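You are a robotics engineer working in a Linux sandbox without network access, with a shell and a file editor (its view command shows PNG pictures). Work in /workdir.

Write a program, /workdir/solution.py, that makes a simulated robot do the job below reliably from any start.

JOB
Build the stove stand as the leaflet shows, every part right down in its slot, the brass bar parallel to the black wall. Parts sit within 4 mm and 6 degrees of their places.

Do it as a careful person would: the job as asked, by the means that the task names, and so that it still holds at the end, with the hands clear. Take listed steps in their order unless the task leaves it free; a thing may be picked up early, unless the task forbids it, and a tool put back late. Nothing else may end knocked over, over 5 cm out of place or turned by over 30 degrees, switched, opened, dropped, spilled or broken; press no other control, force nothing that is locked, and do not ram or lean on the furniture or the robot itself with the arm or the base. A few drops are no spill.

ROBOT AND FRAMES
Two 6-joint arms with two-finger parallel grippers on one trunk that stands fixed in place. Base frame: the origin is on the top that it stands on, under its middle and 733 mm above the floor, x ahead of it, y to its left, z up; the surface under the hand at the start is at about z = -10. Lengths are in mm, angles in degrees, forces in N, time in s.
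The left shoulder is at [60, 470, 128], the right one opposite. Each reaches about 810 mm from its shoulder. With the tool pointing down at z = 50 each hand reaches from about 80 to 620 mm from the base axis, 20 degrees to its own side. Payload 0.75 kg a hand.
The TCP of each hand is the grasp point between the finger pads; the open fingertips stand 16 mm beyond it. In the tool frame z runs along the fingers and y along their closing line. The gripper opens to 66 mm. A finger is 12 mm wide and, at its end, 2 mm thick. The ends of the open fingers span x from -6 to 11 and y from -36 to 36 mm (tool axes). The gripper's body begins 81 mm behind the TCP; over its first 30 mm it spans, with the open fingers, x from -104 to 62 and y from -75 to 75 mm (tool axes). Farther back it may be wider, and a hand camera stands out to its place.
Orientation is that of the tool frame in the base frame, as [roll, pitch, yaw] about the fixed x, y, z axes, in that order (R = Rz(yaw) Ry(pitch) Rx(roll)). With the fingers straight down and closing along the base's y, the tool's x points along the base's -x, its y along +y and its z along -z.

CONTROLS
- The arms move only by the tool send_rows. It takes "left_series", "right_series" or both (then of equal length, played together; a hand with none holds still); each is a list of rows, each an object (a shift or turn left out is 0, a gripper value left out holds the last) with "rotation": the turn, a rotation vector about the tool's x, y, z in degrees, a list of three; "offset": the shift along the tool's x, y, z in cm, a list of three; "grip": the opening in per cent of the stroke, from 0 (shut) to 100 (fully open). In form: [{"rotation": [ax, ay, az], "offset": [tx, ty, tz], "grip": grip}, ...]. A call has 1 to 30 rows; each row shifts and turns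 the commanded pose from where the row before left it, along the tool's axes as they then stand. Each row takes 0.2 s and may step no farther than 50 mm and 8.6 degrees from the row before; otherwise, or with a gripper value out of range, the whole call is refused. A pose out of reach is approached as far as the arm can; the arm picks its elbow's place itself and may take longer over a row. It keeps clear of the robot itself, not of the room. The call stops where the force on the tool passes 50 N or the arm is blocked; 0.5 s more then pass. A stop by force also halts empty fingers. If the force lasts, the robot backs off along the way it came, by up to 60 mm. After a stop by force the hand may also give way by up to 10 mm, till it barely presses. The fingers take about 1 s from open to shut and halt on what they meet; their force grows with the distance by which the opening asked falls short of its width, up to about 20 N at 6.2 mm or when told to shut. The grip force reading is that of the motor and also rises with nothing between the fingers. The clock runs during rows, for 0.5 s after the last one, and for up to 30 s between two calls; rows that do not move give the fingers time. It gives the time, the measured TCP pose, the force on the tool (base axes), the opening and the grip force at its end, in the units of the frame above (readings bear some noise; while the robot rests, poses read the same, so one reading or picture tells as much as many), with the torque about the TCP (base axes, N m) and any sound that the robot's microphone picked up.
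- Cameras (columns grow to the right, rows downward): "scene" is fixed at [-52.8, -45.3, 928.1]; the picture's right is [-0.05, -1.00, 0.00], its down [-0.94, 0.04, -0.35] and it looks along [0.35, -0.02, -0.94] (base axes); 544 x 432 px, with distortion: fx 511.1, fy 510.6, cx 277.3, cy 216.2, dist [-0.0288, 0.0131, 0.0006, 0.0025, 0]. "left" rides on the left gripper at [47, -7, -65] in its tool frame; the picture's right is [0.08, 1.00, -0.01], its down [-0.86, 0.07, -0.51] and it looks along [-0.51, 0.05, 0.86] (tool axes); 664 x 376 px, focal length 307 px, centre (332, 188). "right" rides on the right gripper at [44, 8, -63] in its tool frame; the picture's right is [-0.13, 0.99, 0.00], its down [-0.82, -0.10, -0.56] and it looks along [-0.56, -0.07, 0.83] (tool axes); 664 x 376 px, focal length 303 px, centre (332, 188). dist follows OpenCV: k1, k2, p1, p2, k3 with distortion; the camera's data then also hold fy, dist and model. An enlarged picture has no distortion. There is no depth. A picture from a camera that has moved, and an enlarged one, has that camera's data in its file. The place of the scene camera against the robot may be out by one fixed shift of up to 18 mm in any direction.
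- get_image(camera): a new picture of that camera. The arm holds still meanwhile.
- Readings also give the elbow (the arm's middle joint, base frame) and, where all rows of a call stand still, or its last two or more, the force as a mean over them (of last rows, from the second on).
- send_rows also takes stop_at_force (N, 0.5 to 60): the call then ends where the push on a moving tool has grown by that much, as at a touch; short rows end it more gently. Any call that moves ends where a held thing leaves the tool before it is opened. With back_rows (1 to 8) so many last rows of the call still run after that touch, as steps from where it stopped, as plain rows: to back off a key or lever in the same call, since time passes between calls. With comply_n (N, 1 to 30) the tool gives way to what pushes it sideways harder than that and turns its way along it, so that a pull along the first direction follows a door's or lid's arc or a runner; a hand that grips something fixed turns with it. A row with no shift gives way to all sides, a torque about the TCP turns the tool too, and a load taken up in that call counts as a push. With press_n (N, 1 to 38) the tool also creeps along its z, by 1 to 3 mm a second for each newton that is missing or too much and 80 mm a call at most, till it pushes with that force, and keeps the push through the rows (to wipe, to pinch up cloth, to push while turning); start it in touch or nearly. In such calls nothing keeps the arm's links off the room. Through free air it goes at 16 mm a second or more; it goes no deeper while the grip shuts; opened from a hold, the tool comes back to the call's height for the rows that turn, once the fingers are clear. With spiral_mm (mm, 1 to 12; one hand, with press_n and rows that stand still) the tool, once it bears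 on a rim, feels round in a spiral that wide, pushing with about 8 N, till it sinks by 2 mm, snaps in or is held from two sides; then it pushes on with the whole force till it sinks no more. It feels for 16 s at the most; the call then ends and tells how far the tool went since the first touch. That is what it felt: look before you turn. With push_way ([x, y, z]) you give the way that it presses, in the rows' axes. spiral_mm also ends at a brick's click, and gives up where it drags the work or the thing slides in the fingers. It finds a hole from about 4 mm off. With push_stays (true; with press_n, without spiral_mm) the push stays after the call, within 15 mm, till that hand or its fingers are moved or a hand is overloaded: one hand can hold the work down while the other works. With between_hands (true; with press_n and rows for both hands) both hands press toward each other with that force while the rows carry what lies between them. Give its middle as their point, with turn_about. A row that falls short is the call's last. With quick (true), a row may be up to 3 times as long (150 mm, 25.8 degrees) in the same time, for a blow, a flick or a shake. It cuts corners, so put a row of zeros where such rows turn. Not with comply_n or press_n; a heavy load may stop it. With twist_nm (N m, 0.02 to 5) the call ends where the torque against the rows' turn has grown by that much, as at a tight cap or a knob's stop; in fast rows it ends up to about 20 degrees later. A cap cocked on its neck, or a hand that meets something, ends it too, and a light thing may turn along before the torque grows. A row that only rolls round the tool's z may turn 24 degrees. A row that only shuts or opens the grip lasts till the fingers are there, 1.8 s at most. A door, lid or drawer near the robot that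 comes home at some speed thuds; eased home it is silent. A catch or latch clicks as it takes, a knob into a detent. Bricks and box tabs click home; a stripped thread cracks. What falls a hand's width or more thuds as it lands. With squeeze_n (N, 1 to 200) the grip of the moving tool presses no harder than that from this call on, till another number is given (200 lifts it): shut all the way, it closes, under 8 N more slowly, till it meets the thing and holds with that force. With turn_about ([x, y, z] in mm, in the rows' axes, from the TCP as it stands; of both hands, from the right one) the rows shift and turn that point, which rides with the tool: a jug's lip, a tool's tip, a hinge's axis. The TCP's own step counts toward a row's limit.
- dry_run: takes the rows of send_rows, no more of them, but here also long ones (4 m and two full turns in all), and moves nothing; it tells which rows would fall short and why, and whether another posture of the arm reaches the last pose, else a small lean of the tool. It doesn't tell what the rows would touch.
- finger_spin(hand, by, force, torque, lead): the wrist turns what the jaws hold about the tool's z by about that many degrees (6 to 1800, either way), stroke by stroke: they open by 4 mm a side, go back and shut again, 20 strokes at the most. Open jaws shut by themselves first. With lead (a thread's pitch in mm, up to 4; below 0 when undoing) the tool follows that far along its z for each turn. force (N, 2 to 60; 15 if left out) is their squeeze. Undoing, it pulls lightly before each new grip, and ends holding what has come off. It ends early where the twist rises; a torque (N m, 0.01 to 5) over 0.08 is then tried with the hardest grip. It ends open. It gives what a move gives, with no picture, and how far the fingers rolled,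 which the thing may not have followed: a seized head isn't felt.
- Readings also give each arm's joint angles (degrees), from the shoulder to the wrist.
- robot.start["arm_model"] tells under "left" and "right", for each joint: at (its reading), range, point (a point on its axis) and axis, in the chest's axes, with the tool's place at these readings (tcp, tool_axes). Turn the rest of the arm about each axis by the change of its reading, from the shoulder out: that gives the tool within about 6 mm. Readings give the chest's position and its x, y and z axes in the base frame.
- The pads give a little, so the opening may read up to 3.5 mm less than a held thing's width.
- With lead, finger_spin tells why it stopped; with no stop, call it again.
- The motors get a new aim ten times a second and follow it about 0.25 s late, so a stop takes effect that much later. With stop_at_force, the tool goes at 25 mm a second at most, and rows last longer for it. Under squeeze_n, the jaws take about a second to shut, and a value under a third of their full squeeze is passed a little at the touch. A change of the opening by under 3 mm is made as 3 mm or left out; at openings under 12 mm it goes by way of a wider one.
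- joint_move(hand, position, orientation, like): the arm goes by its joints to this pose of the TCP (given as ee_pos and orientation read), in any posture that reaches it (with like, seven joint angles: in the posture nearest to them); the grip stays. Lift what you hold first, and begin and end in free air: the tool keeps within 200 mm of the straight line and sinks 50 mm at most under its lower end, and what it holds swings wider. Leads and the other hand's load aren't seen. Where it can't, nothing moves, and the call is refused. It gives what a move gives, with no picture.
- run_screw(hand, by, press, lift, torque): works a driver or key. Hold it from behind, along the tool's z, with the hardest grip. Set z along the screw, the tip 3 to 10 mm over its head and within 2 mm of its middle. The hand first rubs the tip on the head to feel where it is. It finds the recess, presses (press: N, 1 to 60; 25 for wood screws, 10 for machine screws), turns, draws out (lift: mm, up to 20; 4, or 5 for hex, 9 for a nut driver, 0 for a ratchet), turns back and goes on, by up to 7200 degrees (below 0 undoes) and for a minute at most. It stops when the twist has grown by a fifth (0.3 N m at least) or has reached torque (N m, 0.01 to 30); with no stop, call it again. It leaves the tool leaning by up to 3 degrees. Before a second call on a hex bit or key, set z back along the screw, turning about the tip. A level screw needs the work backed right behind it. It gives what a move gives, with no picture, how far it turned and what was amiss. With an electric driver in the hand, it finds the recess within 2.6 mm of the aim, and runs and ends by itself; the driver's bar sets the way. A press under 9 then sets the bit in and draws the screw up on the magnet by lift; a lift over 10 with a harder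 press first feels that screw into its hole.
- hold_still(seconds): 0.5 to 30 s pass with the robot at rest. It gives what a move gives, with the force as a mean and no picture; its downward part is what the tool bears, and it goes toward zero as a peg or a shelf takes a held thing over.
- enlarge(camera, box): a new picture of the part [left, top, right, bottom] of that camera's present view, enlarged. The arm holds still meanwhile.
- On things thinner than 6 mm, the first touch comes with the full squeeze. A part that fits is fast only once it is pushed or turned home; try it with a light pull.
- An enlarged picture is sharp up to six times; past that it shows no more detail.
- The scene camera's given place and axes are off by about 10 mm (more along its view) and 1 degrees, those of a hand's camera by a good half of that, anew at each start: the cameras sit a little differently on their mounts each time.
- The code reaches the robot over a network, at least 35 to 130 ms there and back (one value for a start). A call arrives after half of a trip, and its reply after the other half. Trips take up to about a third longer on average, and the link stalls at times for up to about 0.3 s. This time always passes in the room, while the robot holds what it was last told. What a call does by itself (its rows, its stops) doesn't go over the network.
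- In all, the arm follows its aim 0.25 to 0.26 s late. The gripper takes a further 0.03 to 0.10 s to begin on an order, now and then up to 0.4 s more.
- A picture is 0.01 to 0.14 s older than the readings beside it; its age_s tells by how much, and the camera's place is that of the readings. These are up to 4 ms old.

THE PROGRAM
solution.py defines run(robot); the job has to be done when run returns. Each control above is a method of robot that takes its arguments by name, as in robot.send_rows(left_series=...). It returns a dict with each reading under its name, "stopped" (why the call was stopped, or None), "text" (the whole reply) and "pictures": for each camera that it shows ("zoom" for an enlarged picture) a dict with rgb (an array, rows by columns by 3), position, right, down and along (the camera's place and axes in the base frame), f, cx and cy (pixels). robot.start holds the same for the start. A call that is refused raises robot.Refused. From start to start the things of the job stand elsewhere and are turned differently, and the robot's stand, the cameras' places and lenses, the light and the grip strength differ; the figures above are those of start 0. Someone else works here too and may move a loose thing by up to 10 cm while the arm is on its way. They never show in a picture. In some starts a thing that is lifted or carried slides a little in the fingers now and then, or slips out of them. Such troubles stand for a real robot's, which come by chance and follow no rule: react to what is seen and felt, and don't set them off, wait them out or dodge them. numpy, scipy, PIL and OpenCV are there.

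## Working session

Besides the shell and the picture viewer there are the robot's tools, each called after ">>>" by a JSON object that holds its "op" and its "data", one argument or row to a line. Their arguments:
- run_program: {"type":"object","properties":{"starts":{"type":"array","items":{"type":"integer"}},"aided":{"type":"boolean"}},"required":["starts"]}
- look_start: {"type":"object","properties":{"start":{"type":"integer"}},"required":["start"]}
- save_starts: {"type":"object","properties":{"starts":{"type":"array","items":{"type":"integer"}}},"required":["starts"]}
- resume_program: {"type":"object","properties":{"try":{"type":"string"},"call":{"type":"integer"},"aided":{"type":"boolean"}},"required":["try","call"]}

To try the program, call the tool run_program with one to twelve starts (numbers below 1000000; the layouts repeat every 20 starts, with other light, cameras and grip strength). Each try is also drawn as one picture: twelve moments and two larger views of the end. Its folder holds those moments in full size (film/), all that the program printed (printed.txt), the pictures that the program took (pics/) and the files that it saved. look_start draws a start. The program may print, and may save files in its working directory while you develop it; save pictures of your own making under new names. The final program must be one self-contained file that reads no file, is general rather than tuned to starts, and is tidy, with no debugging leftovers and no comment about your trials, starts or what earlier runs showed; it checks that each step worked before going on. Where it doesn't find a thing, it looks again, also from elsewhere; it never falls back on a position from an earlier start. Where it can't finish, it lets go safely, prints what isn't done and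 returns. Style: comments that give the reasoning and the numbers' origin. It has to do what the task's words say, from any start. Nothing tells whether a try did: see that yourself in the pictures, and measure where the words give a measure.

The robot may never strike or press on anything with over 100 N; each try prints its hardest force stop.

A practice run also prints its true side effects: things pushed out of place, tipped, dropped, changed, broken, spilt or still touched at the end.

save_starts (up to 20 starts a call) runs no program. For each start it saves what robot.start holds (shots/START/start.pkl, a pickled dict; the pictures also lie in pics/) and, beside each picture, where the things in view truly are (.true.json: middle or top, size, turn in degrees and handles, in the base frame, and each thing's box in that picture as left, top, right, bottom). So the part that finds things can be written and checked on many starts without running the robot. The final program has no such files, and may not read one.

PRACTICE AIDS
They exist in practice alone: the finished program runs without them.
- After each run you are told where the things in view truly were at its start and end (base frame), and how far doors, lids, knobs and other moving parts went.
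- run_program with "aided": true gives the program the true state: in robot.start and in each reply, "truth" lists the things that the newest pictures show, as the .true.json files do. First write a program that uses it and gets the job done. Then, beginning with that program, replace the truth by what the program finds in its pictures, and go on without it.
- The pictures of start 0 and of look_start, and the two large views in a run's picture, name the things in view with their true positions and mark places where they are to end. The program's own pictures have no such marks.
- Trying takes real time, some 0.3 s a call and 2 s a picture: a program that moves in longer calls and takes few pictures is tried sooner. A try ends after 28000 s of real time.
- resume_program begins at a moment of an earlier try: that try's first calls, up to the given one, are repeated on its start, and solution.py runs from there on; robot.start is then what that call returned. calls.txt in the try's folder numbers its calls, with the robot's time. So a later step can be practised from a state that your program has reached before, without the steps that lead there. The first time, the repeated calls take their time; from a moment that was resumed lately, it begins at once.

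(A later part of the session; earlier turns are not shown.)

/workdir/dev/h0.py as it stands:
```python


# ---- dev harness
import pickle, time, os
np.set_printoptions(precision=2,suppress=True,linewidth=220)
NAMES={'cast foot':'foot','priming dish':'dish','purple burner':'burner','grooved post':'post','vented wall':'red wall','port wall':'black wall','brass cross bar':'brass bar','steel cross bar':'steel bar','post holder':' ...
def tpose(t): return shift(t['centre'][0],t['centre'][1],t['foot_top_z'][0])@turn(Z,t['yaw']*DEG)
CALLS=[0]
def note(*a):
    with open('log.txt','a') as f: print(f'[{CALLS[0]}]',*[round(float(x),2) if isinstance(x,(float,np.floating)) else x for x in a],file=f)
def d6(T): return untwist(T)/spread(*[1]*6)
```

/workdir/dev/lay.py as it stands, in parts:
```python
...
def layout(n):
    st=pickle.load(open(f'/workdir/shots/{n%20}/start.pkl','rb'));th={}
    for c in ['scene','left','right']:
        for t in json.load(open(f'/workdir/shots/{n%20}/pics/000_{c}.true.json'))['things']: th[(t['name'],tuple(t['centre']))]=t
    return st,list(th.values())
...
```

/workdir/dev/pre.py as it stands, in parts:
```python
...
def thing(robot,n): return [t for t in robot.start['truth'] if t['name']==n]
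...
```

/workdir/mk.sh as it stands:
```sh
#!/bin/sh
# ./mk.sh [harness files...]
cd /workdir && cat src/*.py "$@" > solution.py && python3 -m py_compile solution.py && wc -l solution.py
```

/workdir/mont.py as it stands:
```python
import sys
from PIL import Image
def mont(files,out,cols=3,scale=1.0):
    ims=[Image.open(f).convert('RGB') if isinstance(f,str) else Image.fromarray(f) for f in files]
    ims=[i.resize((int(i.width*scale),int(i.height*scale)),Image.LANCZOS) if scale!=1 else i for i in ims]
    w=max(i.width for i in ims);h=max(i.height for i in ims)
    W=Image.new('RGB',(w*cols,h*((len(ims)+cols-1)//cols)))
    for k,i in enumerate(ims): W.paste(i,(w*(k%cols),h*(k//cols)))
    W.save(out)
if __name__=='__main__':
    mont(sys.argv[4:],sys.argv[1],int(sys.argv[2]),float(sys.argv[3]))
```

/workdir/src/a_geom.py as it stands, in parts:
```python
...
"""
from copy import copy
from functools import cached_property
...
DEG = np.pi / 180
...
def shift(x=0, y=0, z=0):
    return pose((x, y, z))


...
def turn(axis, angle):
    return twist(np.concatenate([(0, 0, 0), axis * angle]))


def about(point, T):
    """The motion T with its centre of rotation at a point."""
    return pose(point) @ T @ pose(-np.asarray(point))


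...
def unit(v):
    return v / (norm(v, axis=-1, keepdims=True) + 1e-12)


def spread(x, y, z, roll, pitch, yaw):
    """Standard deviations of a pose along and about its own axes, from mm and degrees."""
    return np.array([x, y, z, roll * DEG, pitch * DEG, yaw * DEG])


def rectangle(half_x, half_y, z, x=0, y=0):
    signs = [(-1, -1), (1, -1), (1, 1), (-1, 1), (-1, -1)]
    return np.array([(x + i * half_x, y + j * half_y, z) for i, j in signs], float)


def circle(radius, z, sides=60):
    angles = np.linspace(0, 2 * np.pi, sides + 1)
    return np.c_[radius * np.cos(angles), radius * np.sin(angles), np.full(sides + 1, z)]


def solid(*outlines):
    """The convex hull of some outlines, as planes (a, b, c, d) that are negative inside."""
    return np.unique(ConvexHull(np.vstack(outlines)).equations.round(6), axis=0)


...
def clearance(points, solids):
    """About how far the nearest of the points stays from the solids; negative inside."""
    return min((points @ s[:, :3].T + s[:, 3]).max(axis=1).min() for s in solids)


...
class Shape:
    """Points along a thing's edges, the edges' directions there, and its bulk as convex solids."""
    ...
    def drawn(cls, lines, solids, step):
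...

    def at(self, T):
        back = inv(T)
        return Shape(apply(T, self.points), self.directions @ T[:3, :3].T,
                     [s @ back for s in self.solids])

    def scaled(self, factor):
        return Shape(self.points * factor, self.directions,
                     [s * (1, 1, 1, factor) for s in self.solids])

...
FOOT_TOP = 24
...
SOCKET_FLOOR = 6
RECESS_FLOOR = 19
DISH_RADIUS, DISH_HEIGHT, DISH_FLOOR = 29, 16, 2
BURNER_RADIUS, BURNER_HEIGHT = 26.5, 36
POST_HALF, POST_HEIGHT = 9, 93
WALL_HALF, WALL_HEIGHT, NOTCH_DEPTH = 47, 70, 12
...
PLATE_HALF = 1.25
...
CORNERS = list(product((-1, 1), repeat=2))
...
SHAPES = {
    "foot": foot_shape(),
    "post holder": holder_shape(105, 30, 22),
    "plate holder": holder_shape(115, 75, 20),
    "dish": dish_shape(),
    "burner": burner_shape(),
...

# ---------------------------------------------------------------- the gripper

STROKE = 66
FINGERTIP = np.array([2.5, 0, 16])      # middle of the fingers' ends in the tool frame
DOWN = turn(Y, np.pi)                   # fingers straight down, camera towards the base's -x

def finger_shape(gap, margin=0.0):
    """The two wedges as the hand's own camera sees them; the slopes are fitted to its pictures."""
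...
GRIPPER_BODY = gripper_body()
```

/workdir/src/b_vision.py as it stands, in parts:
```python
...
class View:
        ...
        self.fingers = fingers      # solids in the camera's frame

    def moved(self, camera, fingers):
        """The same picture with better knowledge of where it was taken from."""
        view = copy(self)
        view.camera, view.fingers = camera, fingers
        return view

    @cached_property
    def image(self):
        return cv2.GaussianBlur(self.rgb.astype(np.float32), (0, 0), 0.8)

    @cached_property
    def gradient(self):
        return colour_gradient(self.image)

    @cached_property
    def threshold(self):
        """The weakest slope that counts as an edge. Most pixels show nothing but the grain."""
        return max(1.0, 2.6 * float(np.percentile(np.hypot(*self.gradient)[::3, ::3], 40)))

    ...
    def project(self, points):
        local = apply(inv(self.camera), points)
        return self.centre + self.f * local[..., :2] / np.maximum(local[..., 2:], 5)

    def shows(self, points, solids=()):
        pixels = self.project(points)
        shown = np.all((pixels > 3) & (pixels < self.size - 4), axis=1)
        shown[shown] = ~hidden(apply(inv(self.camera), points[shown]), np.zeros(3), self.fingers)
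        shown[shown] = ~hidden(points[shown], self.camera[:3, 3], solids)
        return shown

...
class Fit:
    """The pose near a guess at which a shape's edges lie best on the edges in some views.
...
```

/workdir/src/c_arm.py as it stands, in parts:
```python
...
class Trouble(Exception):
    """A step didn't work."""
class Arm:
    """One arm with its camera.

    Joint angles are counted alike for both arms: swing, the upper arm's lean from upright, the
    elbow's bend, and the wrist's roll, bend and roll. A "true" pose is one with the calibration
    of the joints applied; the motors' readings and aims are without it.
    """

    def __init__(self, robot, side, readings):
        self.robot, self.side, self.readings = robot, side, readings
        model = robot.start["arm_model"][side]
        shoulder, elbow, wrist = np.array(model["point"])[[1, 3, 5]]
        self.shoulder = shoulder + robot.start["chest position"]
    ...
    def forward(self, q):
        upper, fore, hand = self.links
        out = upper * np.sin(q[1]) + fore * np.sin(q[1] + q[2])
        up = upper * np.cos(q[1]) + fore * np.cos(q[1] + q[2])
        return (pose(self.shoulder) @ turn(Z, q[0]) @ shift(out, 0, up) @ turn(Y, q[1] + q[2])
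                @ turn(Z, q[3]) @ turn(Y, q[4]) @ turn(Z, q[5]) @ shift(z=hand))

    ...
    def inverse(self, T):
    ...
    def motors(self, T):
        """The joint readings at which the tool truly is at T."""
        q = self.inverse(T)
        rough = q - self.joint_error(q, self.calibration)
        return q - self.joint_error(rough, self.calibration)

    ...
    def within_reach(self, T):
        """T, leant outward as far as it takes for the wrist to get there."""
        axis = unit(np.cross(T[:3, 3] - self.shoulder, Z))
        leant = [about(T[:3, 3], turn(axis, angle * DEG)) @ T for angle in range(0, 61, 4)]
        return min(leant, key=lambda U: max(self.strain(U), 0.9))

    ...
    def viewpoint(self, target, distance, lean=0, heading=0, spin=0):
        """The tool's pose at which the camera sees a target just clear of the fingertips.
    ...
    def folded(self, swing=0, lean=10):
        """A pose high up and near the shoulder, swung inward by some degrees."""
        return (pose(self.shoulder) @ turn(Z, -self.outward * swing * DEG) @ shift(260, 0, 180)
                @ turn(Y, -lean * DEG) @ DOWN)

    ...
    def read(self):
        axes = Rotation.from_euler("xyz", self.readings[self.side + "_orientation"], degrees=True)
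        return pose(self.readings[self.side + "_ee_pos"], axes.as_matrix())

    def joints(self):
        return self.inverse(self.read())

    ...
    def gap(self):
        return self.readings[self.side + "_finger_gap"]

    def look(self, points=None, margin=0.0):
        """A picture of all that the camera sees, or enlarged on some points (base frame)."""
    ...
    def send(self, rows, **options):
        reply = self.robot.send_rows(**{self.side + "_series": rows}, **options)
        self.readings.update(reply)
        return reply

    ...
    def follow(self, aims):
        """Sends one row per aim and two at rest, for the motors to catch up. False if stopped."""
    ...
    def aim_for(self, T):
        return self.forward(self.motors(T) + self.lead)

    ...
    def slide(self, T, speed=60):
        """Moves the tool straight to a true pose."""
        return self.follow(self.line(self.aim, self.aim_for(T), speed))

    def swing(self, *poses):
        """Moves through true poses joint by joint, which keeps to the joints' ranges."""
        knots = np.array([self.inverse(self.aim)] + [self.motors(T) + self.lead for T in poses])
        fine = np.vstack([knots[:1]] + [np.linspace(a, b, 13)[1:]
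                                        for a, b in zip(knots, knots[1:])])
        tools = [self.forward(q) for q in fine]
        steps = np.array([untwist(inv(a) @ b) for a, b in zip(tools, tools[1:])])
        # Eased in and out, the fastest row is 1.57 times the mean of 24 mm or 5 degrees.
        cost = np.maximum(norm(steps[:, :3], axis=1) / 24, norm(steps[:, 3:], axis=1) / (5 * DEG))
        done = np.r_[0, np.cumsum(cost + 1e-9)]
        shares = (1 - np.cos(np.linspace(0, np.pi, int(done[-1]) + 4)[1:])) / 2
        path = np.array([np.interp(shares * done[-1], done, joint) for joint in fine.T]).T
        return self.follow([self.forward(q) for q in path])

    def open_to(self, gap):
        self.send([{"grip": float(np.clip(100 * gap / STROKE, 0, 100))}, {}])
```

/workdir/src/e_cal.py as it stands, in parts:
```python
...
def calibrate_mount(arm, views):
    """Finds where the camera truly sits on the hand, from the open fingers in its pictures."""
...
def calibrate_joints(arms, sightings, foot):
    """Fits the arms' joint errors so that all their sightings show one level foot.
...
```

View /workdir/pics/a.png

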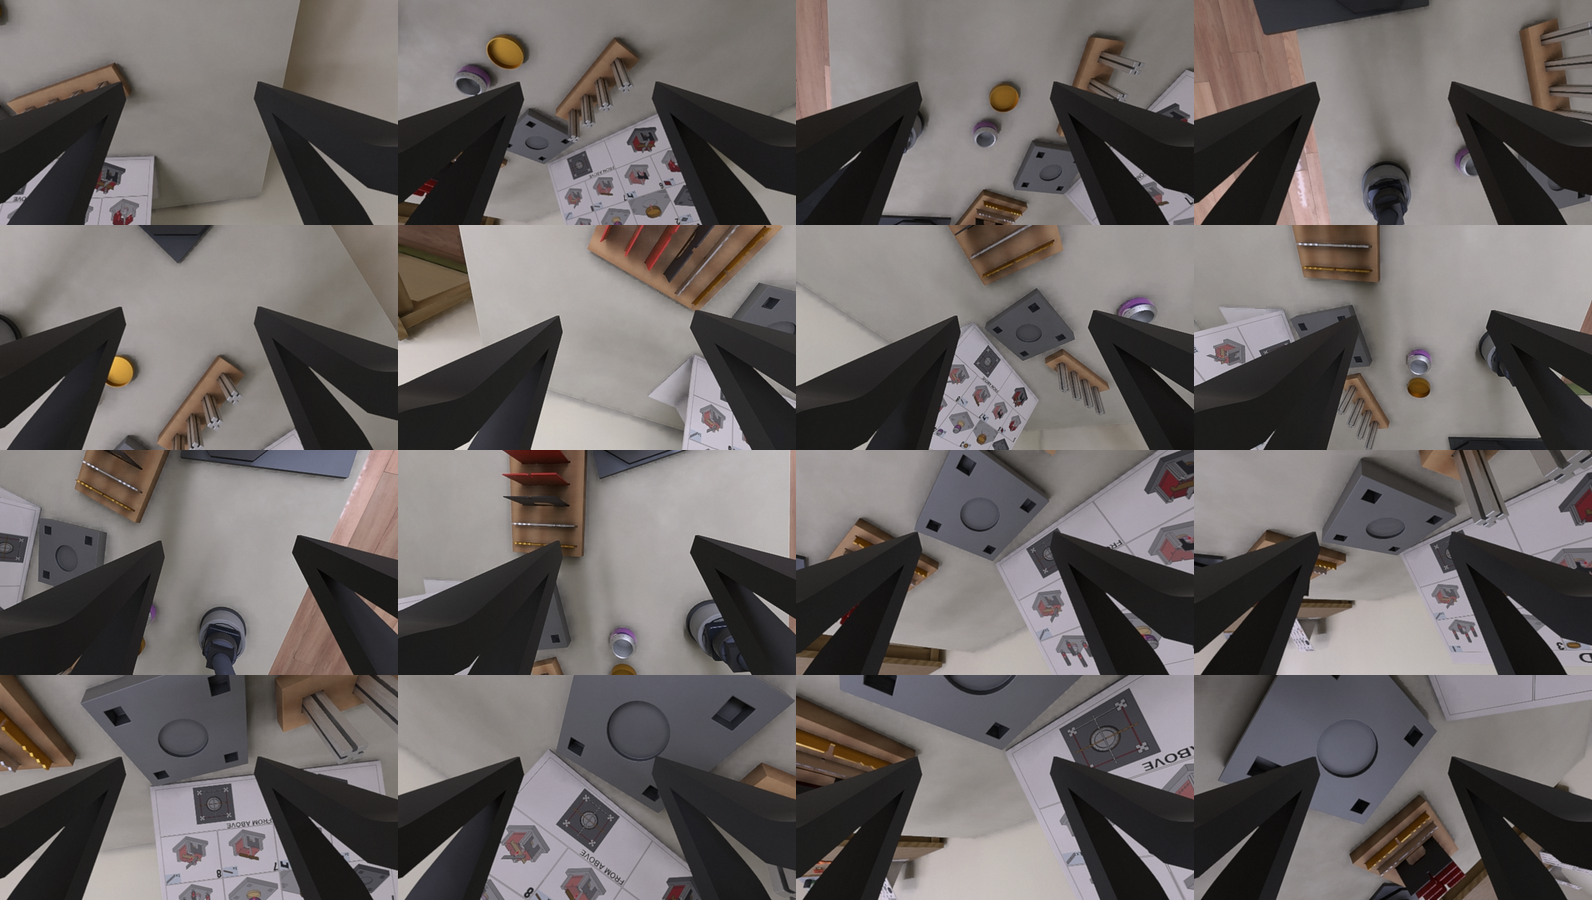

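View /workdir/runs/010_start21/film.png

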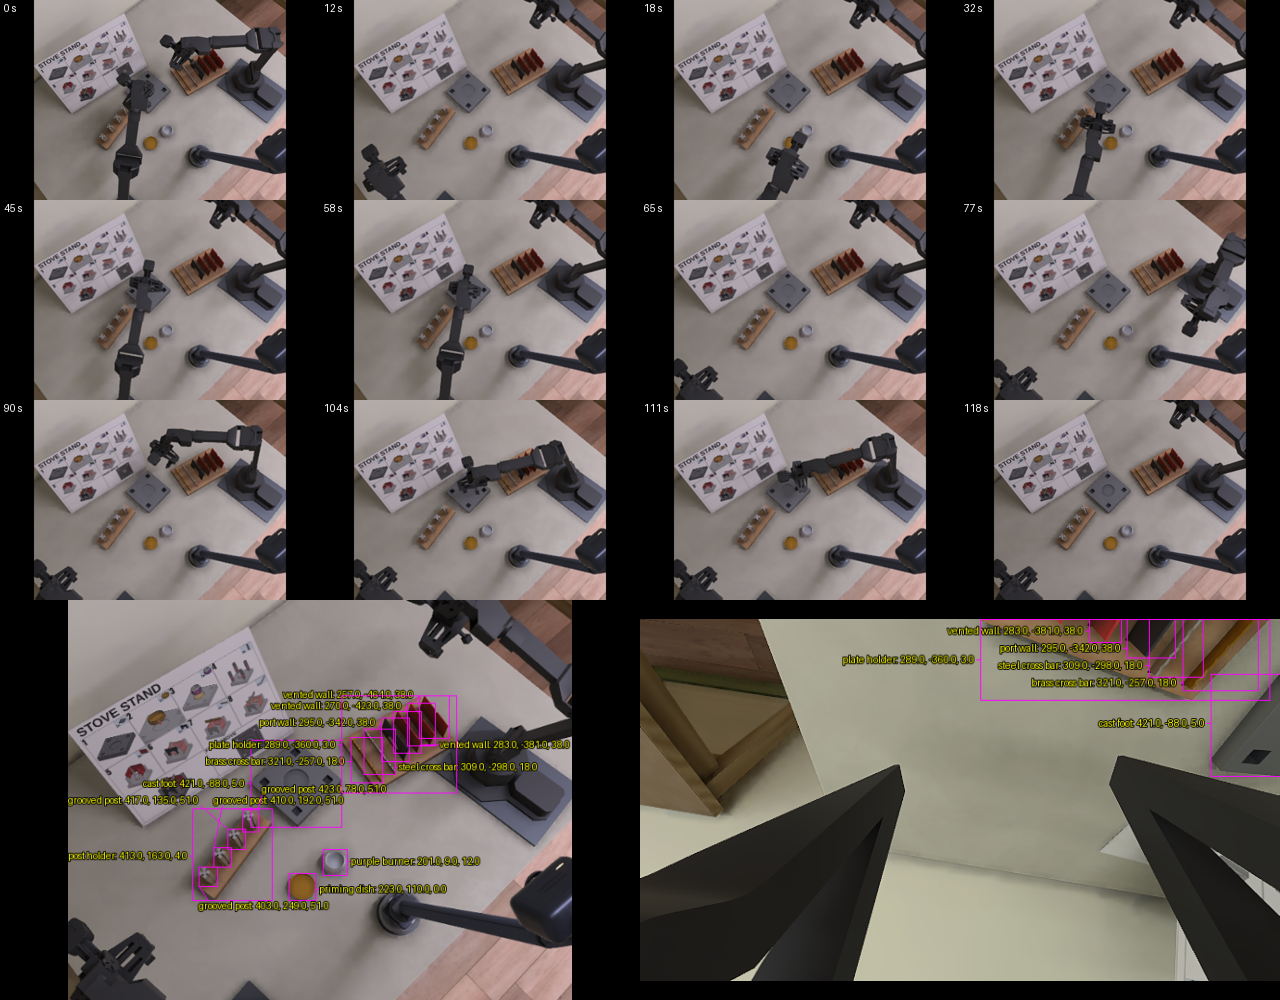

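```bash
cd /workdir && python3 - <<'EOF'
p='src/c_arm.py';t=open(p).read()
t=t.replace('''    def swing(self, *poses):
        """Moves through true poses joint by joint, which keeps to the joints' ranges."""
        knots = np.array([self.inverse(self.aim)] + [self.motors(T) + self.lead for T in poses])
''','''    def reach(self, T, speed=60):
        """Slides through free air, and learns from where the joints' friction left the tool."""
        arrived = self.slide(T, speed)
        self.lead = np.clip(self.lead + 0.7 * (self.motors(T) - self.joints()), -2 * DEG, 2 * DEG)
        return arrived

    def swing(self, *poses):
        """Moves through true poses joint by joint, which keeps to the joints' ranges."""
        self.lead = np.zeros(6)
        knots = np.array([self.inverse(self.aim)] + [self.motors(T) for T in poses])
''')
open(p,'w').write(t)
EOF
cat > src/f_job.py <<'EOF'


# ---------------------------------------------------------------- the job

class Thing:
    """A thing on the table, or one that rides on a site: the foot, a holder or a hand."""

    def __init__(self, name, scale, local, site=None):
        self.name, self.scale, self.local, self.site = name, scale, local, site
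        self.kind = name.split()[-1]
        self.shape = SHAPES[name].scaled(scale)
        self.height = self.shape.points[:, 2].max()

    def pose(self):
        return self.site.pose() @ self.local if self.site else self.local

    def put(self, T, site):
        self.site, self.local = site, inv(site.pose()) @ T if site else T

    def placed(self):
        return self.shape.at(self.pose())

    def turns(self):
        """The turns after which the thing is as before."""
        count = {"post": 4, "wall": 2, "bar": 2}.get(self.kind, 12)
        return [turn(Z, 2 * np.pi * k / count) for k in range(count)]

    def width(self):
        """Between the fingers."""
        half = {"post": POST_HALF, "burner": BURNER_RADIUS, "dish": 0.5}.get(self.kind, PLATE_HALF)
        return 2 * half * self.scale

    def grips(self):
        """Poses of the tool in the thing's frame, with a cost. The tool pitches between the pads."""
        s = self.scale
        # Where the fingertips go: along, across, and how far below the top. The dish can be as
        # wide as the gripper opens, so it is taken by its rim. A bar is taken beside its lap.
        spots = {"dish": [(0, j * (DISH_RADIUS - 0.5) * s, 8.5 * s) for j in (-1, 1)],
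                 "burner": [(0, 0, 19 * s)], "post": [(0, 0, 26)], "wall": [(0, 0, 28)],
                 "bar": [(i * 18, 0, 10.5 * s) for i in (-1, 1)]}[self.kind]
        for (x, y, depth), pitch in product(spots, (0, 8, -8, 16, -16, 24, -24, 32, -32)):
            grip = (shift(x, y, self.height - depth) @ turn(Y, pitch * DEG) @ DOWN
                    @ pose(-FINGERTIP))
            yield ((pitch - 3) / 25) ** 2, grip


Plan = namedtuple("Plan", "cost arm part grip seat")


class Job:
    def __init__(self, robot):
        readings = dict(robot.start)
        self.arms = [Arm(robot, side, readings) for side in ("left", "right")]
        self.things, self.fixtures = [], []
        self.foot, self.scale, self.table = None, 1.0, -5.0

    def other(self, arm):
        return self.arms[arm is self.arms[0]]

    def on(self, site):
        return [thing for thing in self.things if thing.site is site]

    # ---- keeping clear

    def hand(self, arm):
        """The gripper with what it holds, in the tool frame."""
        return sum((part.shape.at(part.local) for part in self.on(arm)), gripper_shape(arm.gap()))

    def obstacles(self, *without):
        return self.fixtures + [thing.placed() for thing in self.things
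                                if thing not in without and thing.site not in self.arms]

    def room(self, shape, obstacles):
        """How far a shape stays from the table and from the obstacles, up to 30 mm."""
        result = min(30, shape.points[:, 2].min() - self.table)
        for other in obstacles:
            if np.all(shape.bounds[0] < other.bounds[1] + result) and np.all(
                    other.bounds[0] < shape.bounds[1] + result):
                result = min(result, clearance(shape.points, other.solids),
                             clearance(other.points, shape.solids))
        return result

    def travel(self, arm, goal):
        """Takes the hand through free air to a pose, going as high as it has to."""
        start, hand, partner = arm.pose(), self.hand(arm), self.other(arm)
        obstacles = self.obstacles() + [self.hand(partner).at(partner.pose())]
        enough = min(22, *(self.room(hand.at(T), obstacles) - 2 for T in (start, goal)))
        routes = []
        for height in (0, 150, 200, 250, 300):
            route = [arm.within_reach(shift(z=height - T[2, 3]) @ T)
                     for T in (start, goal) if T[2, 3] < height] + [goal]
            knots = [arm.inverse(T) for T in [start] + route]
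            rooms = [self.room(hand.at(arm.forward(q)), obstacles) for a, b in zip(knots, knots[1:])
                     for q in np.linspace(a, b, 2 + int(abs(b - a) @ JOINT_LEVERS / 25))]
            routes.append((min(rooms), route))
            if min(rooms) >= enough and min(rooms[3:-3], default=22) >= 22:
                break
        room, route = max(routes[::-1], key=lambda r: min(r[0], enough))
        note("travel", arm.side, len(routes), room)
        if not arm.swing(*route) and not arm.swing(goal):
            raise Trouble(f"the {arm.side} arm was stopped on its way")

    def park(self, arm):
        if norm(arm.pose()[:3, 3] - arm.folded()[:3, 3]) > 40:
            self.travel(arm, arm.folded())

    # ---- planning

    def ease(self, arm, T, rise, hand, obstacles):
        """The cost of working at a tool pose that is reached from straight above."""
        strain = max(arm.strain(T), arm.strain(shift(z=rise) @ T))
        if strain > 1:
            return np.inf
        room = self.room(hand.at(T), obstacles)
        body = self.room(GRIPPER_BODY.at(T), obstacles)
        if room < 0 or body < 5:
            return np.inf
        return 2 * strain ** 4 + max(0, 1 - body / 30) + 0.3 * (arm.inverse(T)[5] / np.pi) ** 2

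    def plan(self, parts, seat):
        """The easiest way to bring one of the parts to a seat on the foot."""
        hand = gripper_shape(min(STROKE, parts[0].width() + 12))
        turns, rise = parts[0].turns(), ENTRY[parts[0].kind] * self.scale + 15
        everything = dict(zip(self.things, map(Thing.placed, self.things)))
        best = Plan(np.inf, *[None] * 4)
        for (cost, grip), arm, part in product(parts[0].grips(), self.arms, parts):
            if cost >= best.cost:
                continue
            obstacles = self.fixtures + [v for k, v in everything.items() if k is not part]
            picks = [self.ease(arm, part.pose() @ R @ grip, 45, hand, obstacles) for R in turns]
            if cost + min(picks) >= best.cost:
                continue
            puts = [self.ease(arm, self.foot.pose() @ seat @ R @ grip, rise, hand, obstacles)
                    for R in turns]
            if cost + min(picks) + min(puts) < best.cost:
                before, after = turns[np.argmin(picks)], turns[np.argmin(puts)]
                best = Plan(cost + min(picks) + min(puts), arm, part, before @ grip,
                            seat @ after @ inv(before))
        if best.arm is None:
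            raise Trouble(f"no arm can bring the {parts[0].name} to its place")
        return best

    # ---- looking

    def cover(self, arm, *without):
        """The solids that may hide things from an arm's camera, besides its own fingers."""
        partner = self.other(arm)
        shapes = [thing.placed() for thing in self.things if thing not in without]
        shapes.append(gripper_shape(partner.gap()).at(partner.pose()))
        return [planes for shape in shapes for planes in shape.solids]

    def sight(self, arm, thing, sigma, margin=15):
        view = arm.look(thing.placed().points, margin)
        fit = Fit(thing.shape, thing.pose(), sigma, [view], self.cover(arm, thing))
        show(thing.name, fit)
        return fit

    def locate(self, arm, part):
        """Measures a part that is about to be picked, as this arm sees it."""
        base = part.site or part
        fit = self.sight(arm, base, spread(6, 6, 3, .6, .6, 1.5))
        base.put(fit.pose, None)
        if part.site:
            fit = self.sight(arm, part, PLAY[part.kind])
            part.put(fit.pose, part.site)

    def watch(self, arm):
        """Sends the free hand to where it sees the foot from the side."""
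        target = self.foot.pose()[:3, 3] + 70 * self.scale * Z
        T = arm.viewpoint(target, 360, lean=28)
        if norm(arm.pose()[:3, 3] - T[:3, 3]) > 25:
            self.travel(arm, T)

    def measure(self, arm, part, sigma):
        """Measures the foot and the held part with both cameras."""
        foot, views = self.foot, []
        points = np.vstack([foot.placed().points, part.placed().points])
        for eye in (arm, self.other(arm)):
            view = eye.look(points, 10)
            fit = Fit(foot.shape, foot.pose(), spread(2.5, 2.5, 2, .4, .4, .8), [view],
                      self.cover(eye, foot))
            show("foot " + eye.side, fit)
            if eye is arm:
                foot.put(fit.pose, None)
            view.camera = foot.pose() @ inv(fit.pose) @ view.camera
            views.append(view)
        views[1].fingers += gripper_shape(arm.gap()).at(inv(views[1].camera) @ arm.pose()).solids
        fit = Fit(part.shape, part.pose(), sigma, views, self.cover(arm, part))
        show("held " + part.name, fit)
        part.put(fit.pose, arm)

    # ---- handling

    def pick(self, plan):
        _, arm, part, grip, _ = plan
        self.travel(arm, shift(z=45) @ part.pose() @ grip)
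        self.locate(arm, part)
        goal = part.pose() @ grip
        arm.open_to(part.width() + 13)
        arm.reach(shift(z=32) @ goal)
        arm.reach(shift(z=12) @ goal, 40)
        note("pre", d6(inv(shift(z=12) @ goal) @ arm.pose()))
        arm.slide(goal, 40)
        note("at", d6(inv(goal) @ arm.pose()))
        arm.open_to(0)
        note("shut", d6(inv(goal) @ arm.pose()), arm.gap(), part.width())
        part.put(part.pose(), arm)
        arm.slide(shift(z=40) @ goal, 40)
EOF
python3 - <<'EOF'
p='/workdir/src/a_geom.py';t=open(p).read()
t=t.replace("from copy","from collections import namedtuple\nfrom copy")
t=t.replace('''    def at(self, T):''','''    @cached_property
    def bounds(self):
        return self.points.min(axis=0), self.points.max(axis=0)

    def at(self, T):''')
t=t.replace('''

# ---------------------------------------------------------------- the gripper''','''
# How far above its seat a part begins to enter it, and its play while it stands in a slot.
ENTRY = {"dish": FOOT_TOP - RECESS_FLOOR, "burner": DISH_HEIGHT - DISH_FLOOR,
         "post": FOOT_TOP - SOCKET_FLOOR, "wall": SOCKET_FLOOR + POST_HEIGHT - FOOT_TOP,
         "bar": NOTCH_DEPTH}
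PLAY = {"dish": spread(1, 1, 2, 2, 2, .1), "burner": spread(1.5, 1.5, 2, 2, 2, .1),
        "post": spread(1, 1, 1, 1, 1, 4), "wall": spread(1.5, 1, 1, 2.5, .5, .7),
        "bar": spread(1.5, 1, 1, 3, .5, .7)}


# ---------------------------------------------------------------- the gripper''')
t+='''

def gripper_shape(gap):
    fingers = finger_shape(gap)
    return Shape(fingers.points[::3], fingers.directions[::3], fingers.solids) + GRIPPER_BODY
'''
t=t.replace('''DOWN = turn(Y''','''JOINT_LEVERS = np.array([500, 400, 300, 200, 200, 100])     # the hand's way per radian, roughly
DOWN = turn(Y''')
open(p,'w').write(t)
EOF
cat >> dev/h0.py <<'EOF'
def show(tag,fit):
    note(tag,d6(inv(fit.guess)@fit.pose),'sup',fit.support,fit.count,'err',fit.error/spread(*[1]*6))
    os.makedirs('ov',exist_ok=True)
    pl=fit.shape.at(fit.pose)
    for i,v in enumerate(fit.views):
        im=v.rgb.copy();ok=v.shows(pl.points,pl.solids+fit.cover)
        for u in v.project(pl.points[ok]).round().astype(int): im[u[1],u[0]]=(0,255,0)
        cv2.putText(im,f'{CALLS[0]} {tag} {fit.support:.2f}',(3,14),0,.5,(0,0,255),1)
        cv2.imwrite(f'ov/{CALLS[0]:04d}_{tag.replace(" ","_")}{i}.png',im[...,::-1])
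class Wrap:
    def __init__(s,r): s._r=r;s.start=r.start;s.Refused=r.Refused
    def __getattr__(s,n):
        def f(**k):
            CALLS[0]+=1;r=getattr(s._r,n)(**k)
            if r.get('stopped') or 'short' in r['text'] or 'sound' in r['text'] or 'heard' in r['text']: note('REPLY',r.get('stopped'),[l for l in r['text'].split('\n') if not l.startswith(('left_','right_','chest','t:'))])
            if r.get('truth'): TRUTH[:]=r['truth']
            return r
        return f
TRUTH=[]
def flat(job):
    A={a:a.side for a in job.arms}
    ref=lambda x:None if x is None else A[x] if x in A else job.things.index(x)
    return dict(calls=CALLS[0],rd={k:v for k,v in job.arms[0].readings.items()},arms=[{k:getattr(a,k) for k in('calibration','aim','lead','mount')} for a in job.arms],
      things=[(t.name,t.scale,t.local,ref(t.site)) for t in job.things],fx=[(f.points,f.directions,f.solids) for f in job.fixtures],scale=job.scale,table=job.table)
def checkpoint(job,tag,**extra):
    note('CHECKPOINT',tag);pickle.dump(dict(flat(job),extra=extra),open(f'ck{CALLS[0]}.pkl','wb'))
def restore(robot,path):
    d=pickle.load(open(path,'rb'));w=Wrap(robot);w.start=dict(pickle.load(open(os.path.dirname(path)+'/start.pkl','rb')));job=Job(w);CALLS[0]=d['calls']
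    pickle.dump(w.start,open('start.pkl','wb'))
    job.arms[0].readings.update(d['rd'])
    for a,s in zip(job.arms,d['arms']): a.__dict__.update(s)
    job.things=[Thing(n,s,l) for n,s,l,_ in d['things']]
    for t,(*_,r) in zip(job.things,d['things']): t.site=None if r is None else job.things[r] if isinstance(r,int) else job.arms[r=='right']
    job.fixtures=[Shape(*f) for f in d['fx']];job.scale,job.table=d['scale'],d['table'];job.foot=[t for t in job.things if t.name=='foot'][0]
    return job,d['extra']
def truth_job(robot):
    pickle.dump(robot.start,open('start.pkl','wb'))
    job=Job(Wrap(robot));arms=job.arms
    tr=robot.start['truth'];t=[t for t in tr if t['name']=='cast foot'][0];F=tpose(t);s=t['size'][0]/150
    for a in arms:a.swing(a.folded())
    sight=[];shape=SHAPES['foot'].scaled(s)
    for a in arms:
        vs=[a.look()];a.swing(a.folded(45));vs.append(a.look());calibrate_mount(a,vs)
        G=F;sig=spread(15,15,15,3,3,3)
        for args in((330,10,0,0),(330,35,0,0),(260,20,40,0),(220,5,0,80),(220,5,0,-80),(260,20,-40,0)):
            a.swing(a.within_reach(a.viewpoint(F[:3,3]+Z*24,*args)));v=a.look();f=Fit(shape,G,sig,[v],trials=4000)
            if f.support>.7: sight.append((a,a.joints(),inv(v.camera)@f.pose));G=f.pose;sig=spread(8,8,8,2,2,2)
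        a.swing(a.folded(45),a.folded())
    L,k=calibrate_joints(arms,sight,F);s*=k;job.scale=s;job.table=L[2,3];note('cal',d6(inv(F)@L),k*100)
    job.foot=Thing('foot',s,L);job.things=[job.foot];D=pose(L[:3,3]-F[:3,3]);H={}
    for t in sorted(tr,key=lambda t:'holder' not in t['name']):
        n=NAMES[t['name']]
        if n=='foot':continue
        if n=='leaflet':
            w,d,h=t['size'];T=tpose(t);ls=[rectangle(w/2,d/2,0),rectangle(w/2,1,h,0,d/2)];job.fixtures.append(Shape.drawn(ls,[solid(*ls)],15).at(T));continue
        th=Thing(n,s,D@tpose(t));job.things.append(th);H[n]=th
        if th.kind in('post','wall','bar'): th.put(th.pose(),H['post holder' if th.kind=='post' else 'plate holder'])
    return job
EOF
cat > dev/x2.py <<'EOF'
def run(robot):
    job=truth_job(robot);s=job.scale;checkpoint(job,'cal')
    seats=[shift(i*52*s,j*52*s,6*s) for i,j in CORNERS]
    seats.sort(key=lambda S:-norm((job.foot.pose()@S)[:3,3]-job.arms[0].shoulder))
    t0=time.time();plan=job.plan([t for t in job.things if t.name=='post'],seats[0]);note('plan',plan.cost,d6(plan.grip),time.time()-t0)
    arm,part=plan.arm,plan.part
    job.pick(plan)
    job.watch(job.other(arm))
    hover=lambda h:job.foot.pose()@shift(z=ENTRY['post']*s+h)@plan.seat@inv(part.local)
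    job.travel(arm,hover(25));arm.reach(hover(10))
    job.measure(arm,part,spread(3,3,2,2,2,2));note('grip',d6(inv(plan.grip)@inv(part.local)))
    job.measure(arm,part,spread(3,3,2,2,2,2))
    o=job.other(arm);v=o.look();im=v.rgb.copy()
    for u in v.project(job.hand(arm).at(arm.pose()).points): cv2.circle(im,(int(u[0]),int(u[1])),1,(0,255,0))
    cv2.imwrite('hand.png',im[...,::-1])
    arm.reach(hover(5),20);note('hov',d6(inv(hover(5))@arm.pose()))
    checkpoint(job,'hover',seat=plan.seat)
EOF
./mk.sh dev/h0.py dev/x2.py
```

```text
1023 solution.py
```

>>> {"op": "run_program", "data": {
  "starts": [29],
  "aided": true
}}

```text
start 29: the program ran to its end; ended at 107 s after 54 calls; force stops 0; side effects: ss post0 is still touched; picture: runs/011_start29/film.png
truly, at the start (base frame, mm): cast foot middle [213.0, -1.0, 11.0], turned -172.0 degrees; priming dish middle [361.0, -5.0, 7.0], turned -85.0 degrees; purple burner middle [267.0, 259.0, 16.0], turned -93.0 degrees; grooved post middle [398.0, 334.0, 48.0], turned 87.0 degrees; grooved post middle [396.0, 288.0, 48.0], turned 87.0 degrees; grooved post middle [394.0, 242.0, 48.0], turned 87.0 degrees; grooved post middle [391.0, 196.0, 48.0], turned 87.0 degrees; vented wall middle [306.0, -318.0, 37.0], turned -168.0 degrees; vented wall middle [298.0, -283.0, 37.0], turned -168.0 degrees; vented wall middle [291.0, -249.0, 37.0], turned -168.0 degrees; port wall middle [284.0, -217.0, 37.0], turned -168.0 degrees; brass cross bar middle [269.0, -147.0, 21.0], turned -168.0 degrees; steel cross bar middle [276.0, -181.0, 21.0], turned -168.0 degrees; plate holder middle [287.0, -232.0, 9.0], turned -78.0 degrees; post holder middle [395.0, 265.0, 10.0], turned -93.0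 degrees; leaflet middle [558.0, -17.0, 130.0], turned -95.0 degrees
truly, at the end (base frame, mm): cast foot middle [213.0, -1.0, 11.0], turned -172.0 degrees; priming dish middle [361.0, -5.0, 7.0], turned -85.0 degrees; purple burner middle [267.0, 259.0, 16.0], turned -93.0 degrees; grooved post middle [268.0, -41.0, 69.0], turned 8.0 degrees; grooved post middle [392.0, 289.0, 48.0], turned 89.0 degrees; grooved post middle [391.0, 243.0, 48.0], turned 89.0 degrees; grooved post middle [390.0, 197.0, 48.0], turned 89.0 degrees; vented wall middle [306.0, -318.0, 37.0], turned -168.0 degrees; vented wall middle [298.0, -283.0, 37.0], turned -168.0 degrees; vented wall middle [291.0, -249.0, 37.0], turned -168.0 degrees; port wall middle [284.0, -217.0, 37.0], turned -168.0 degrees; brass cross bar middle [269.0, -147.0, 21.0], turned -168.0 degrees; steel cross bar middle [276.0, -181.0, 21.0], turned -168.0 degrees; plate holder middle [287.0, -232.0, 9.0], turned -78.0 degrees; leaflet middle [558.0, -17.0, 130.0], turned -95.0 degrees; post holder middle [392.0, 266.0, 10.0], turned -91.0 degrees
```

```bash
cd /workdir; cat runs/011_start29/log.txt | cut -c1-200; python3 mont.py pics/a.png 3 0.8 $(ls runs/011_start29/ov/*.png | head -6) runs/011_start29/hand.png
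```

```text
[5] mount left [11.93 -3.5  -5.04] 1.0
[22] mount right [-4.8   2.01  9.8 ] 1.0
[36] joints 12 [[-0.53 -0.26 -0.55 -0.58 -1.28 -2.19 -0.16  0.32 -0.08 -0.55  0.15  0.29 -0.16]
 [ 0.21  0.53 -0.18 -1.88  1.77  2.48 -0.31 -0.37  0.11  0.13  0.06  0.13  0.19]] [0.56 0.39 0.66 0.79 0.41 0.34]
[36] cal [0.68 0.96 0.71 0.   0.   0.14] 99.75
[36] CHECKPOINT cal
[36] plan 0.15 [ -0.    -2.5   75.35 127.28 127.28  -0.  ] 0.05
[36] travel left 1 19.0
[38] post holder [ 3.09  4.86  2.79  0.48 -0.21  0.22] sup 0.96 115 err [0.14 0.06 0.48 0.18 0.44 0.05]
[39] post [-0.21 -0.79 -0.19  0.32  0.15  0.01] sup 0.95 222 err [0.07 0.19 0.25 0.16 0.05 0.17]
[42] pre [-1.52 -0.77 -0.82  0.3  -0.18  0.03]
[43] at [ 0.05 -0.05 -1.12  0.3  -0.18  0.01]
[44] shut [0.55 0.13 0.2  0.19 0.01 0.01] 15.8 16.52
[45] travel right 1 30
[46] travel left 3 12.99
[49] foot left [-0.29  1.    0.7  -0.07 -0.11 -0.11] sup 0.99 103 err [0.1  0.12 0.3  0.28 0.21 0.08]
[50] foot right [-0.   -0.81 -0.27  0.11  0.12  0.14] sup 0.99 324 err [0.15 0.28 0.28 0.08 0.1  0.06]
[50] held post [ 0.16 -0.61 -0.23 -0.13 -0.01 -0.11] sup 0.93 204 err [0.07 0.14 0.22 0.14 0.06 0.24]
[50] grip [ 1.   -0.01 -0.02  0.2   0.14 -0.1 ]
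[51] foot left [ 0.04 -0.02 -0.01 -0.02 -0.05  0.01] sup 0.98 103 err [0.1  0.12 0.3  0.28 0.21 0.08]
[52] foot right [-0.03 -0.78 -0.24  0.13  0.17  0.13] sup 0.98 323 err [0.15 0.28 0.28 0.08 0.1  0.06]
[52] held post [-0.05  0.15 -0.43  0.37 -0.02  0.02] sup 0.92 202 err [0.07 0.1  0.2  0.1  0.05 0.23]
[54] hov [-0.8  -0.01  1.3  -0.06  0.36 -0.12]
[54] CHECKPOINT hover
```

View /workdir/pics/a.png

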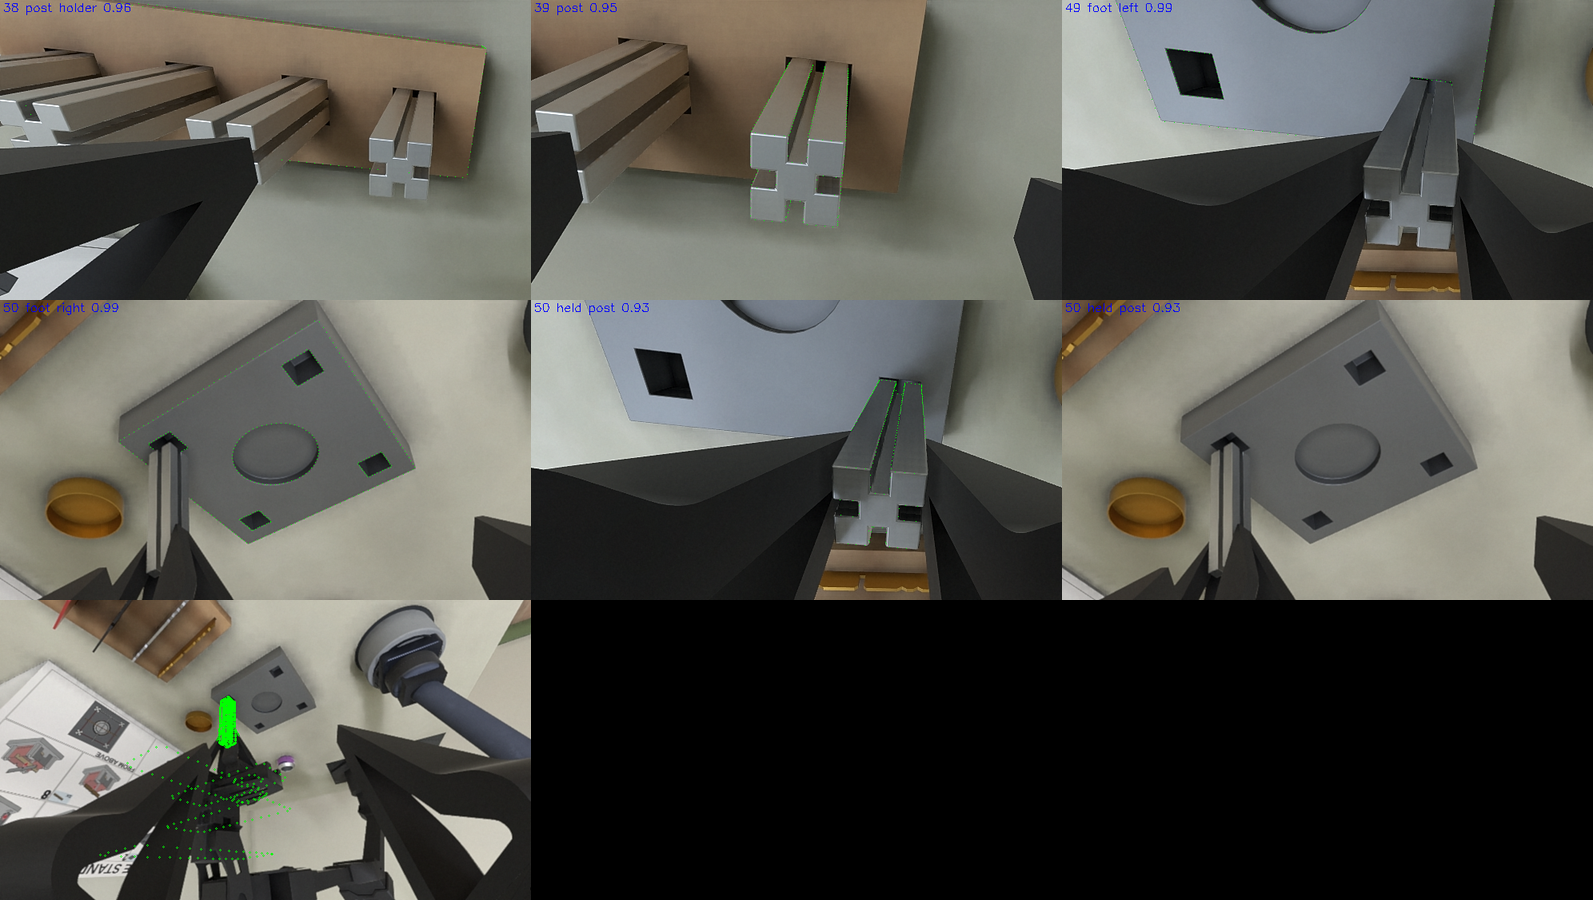

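```bash
cd /workdir && cat > dev/x3.py <<'EOF'
def run(robot):
    job,ex=restore(robot,'/workdir/runs/011_start29/ck54.pkl');s=job.scale;arm=job.arms[0];part=job.on(arm)[0]
    E=job.foot.pose()@shift(z=ENTRY['post']*s)@ex['seat']
    tool=lambda L:E@L@inv(part.local)
    err=lambda:d6(inv(E)@part.pose())
    F=lambda:np.array(arm.readings['left_contact_force'])
    rg=np.random.default_rng(1)
    def back():
        e=err();arm.lead=np.zeros(6);arm.slide(tool(shift(e[0],e[1],22)),40)
    note('A straight')
    for i in range(14):
        back();arm.reach(tool(shift(z=12)),30);arm.reach(tool(shift(z=4)),30);e0=err()
        arm.slide(tool(shift(z=-7)),30);note(e0,err(),F())
    note('B spiral')
    for i in range(5):
        back();o=rg.normal(size=2);o*=2/norm(o);arm.reach(tool(shift(*o,12)),30);arm.reach(tool(shift(*o,3)),30);e0=err()
        t0=arm.readings['t'];r=arm.send([{}]*3,press_n=6,spiral_mm=6);arm.aim=arm.read();note(e0,err(),F(),r['t']-t0,r['text'][:250].split('left_')[0],r['text'][-150:] if i==0 else '')
    note('C corner')
    for i in range(8):
        back();o=rg.normal(size=2);o*=1.5/norm(o);c=np.array([9*s,9*s,0]);ax=unit(np.array([-1.,1,0]))
        P=lambda d,z,a:tool(shift(o[0]+d,o[1]+d,z)@about(c,turn(ax,a*DEG)))
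        arm.reach(P(-3,14,10),30);arm.reach(P(-3,5,10),30);e0=err()
        arm.slide(P(-3,-4,10),30);e1=err();arm.slide(P(6,-4,10),20);e2=err()
        arm.follow([arm.aim_for(P(3+.3*a,-5,a)) for a in range(9,-2,-1)]);e3=err()
        arm.slide(P(0,-9,0),20);note(o,'\n',e0,e1,'\n',e2,e3,'\n  ->',err(),F())
    back()
EOF
./mk.sh dev/h0.py dev/x3.py
```

```text
1032 solution.py
```

>>> {"op": "resume_program", "data": {
  "try": "011_start29",
  "call": 54
}}

```text
start 29: the program ran to its end; ended at 362 s after 133 calls; force stops 0; side effects: ss post0 is still touched; picture: runs/012_start29/film.png
truly, at the start (base frame, mm): cast foot middle [213.0, -1.0, 11.0], turned -172.0 degrees; priming dish middle [361.0, -5.0, 7.0], turned -85.0 degrees; purple burner middle [267.0, 259.0, 16.0], turned -93.0 degrees; grooved post middle [398.0, 334.0, 48.0], turned 87.0 degrees; grooved post middle [396.0, 288.0, 48.0], turned 87.0 degrees; grooved post middle [394.0, 242.0, 48.0], turned 87.0 degrees; grooved post middle [391.0, 196.0, 48.0], turned 87.0 degrees; vented wall middle [306.0, -318.0, 37.0], turned -168.0 degrees; vented wall middle [298.0, -283.0, 37.0], turned -168.0 degrees; vented wall middle [291.0, -249.0, 37.0], turned -168.0 degrees; port wall middle [284.0, -217.0, 37.0], turned -168.0 degrees; brass cross bar middle [269.0, -147.0, 21.0], turned -168.0 degrees; steel cross bar middle [276.0, -181.0, 21.0], turned -168.0 degrees; plate holder middle [287.0, -232.0, 9.0], turned -78.0 degrees; post holder middle [395.0, 265.0, 10.0], turned -93.0 degrees; leaflet middle [558.0, -17.0, 130.0], turned -95.0 degrees
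truly, at the end (base frame, mm): cast foot middle [217.0, -1.0, 11.0], turned -170.0 degrees; priming dish middle [361.0, -5.0, 7.0], turned -85.0 degrees; purple burner middle [267.0, 259.0, 16.0], turned -93.0 degrees; grooved post middle [270.0, -40.0, 88.0], turned 9.0 degrees; grooved post middle [392.0, 289.0, 48.0], turned 89.0 degrees; grooved post middle [391.0, 243.0, 48.0], turned 89.0 degrees; grooved post middle [390.0, 197.0, 48.0], turned 89.0 degrees; vented wall middle [306.0, -318.0, 37.0], turned -168.0 degrees; vented wall middle [298.0, -283.0, 37.0], turned -168.0 degrees; vented wall middle [291.0, -249.0, 37.0], turned -168.0 degrees; port wall middle [284.0, -217.0, 37.0], turned -168.0 degrees; brass cross bar middle [269.0, -147.0, 21.0], turned -168.0 degrees; steel cross bar middle [276.0, -181.0, 21.0], turned -168.0 degrees; plate holder middle [287.0, -232.0, 9.0], turned -78.0 degrees; leaflet middle [558.0, -17.0, 130.0], turned -95.0 degrees; post holder middle [392.0, 266.0, 10.0], turned -91.0 degrees
```

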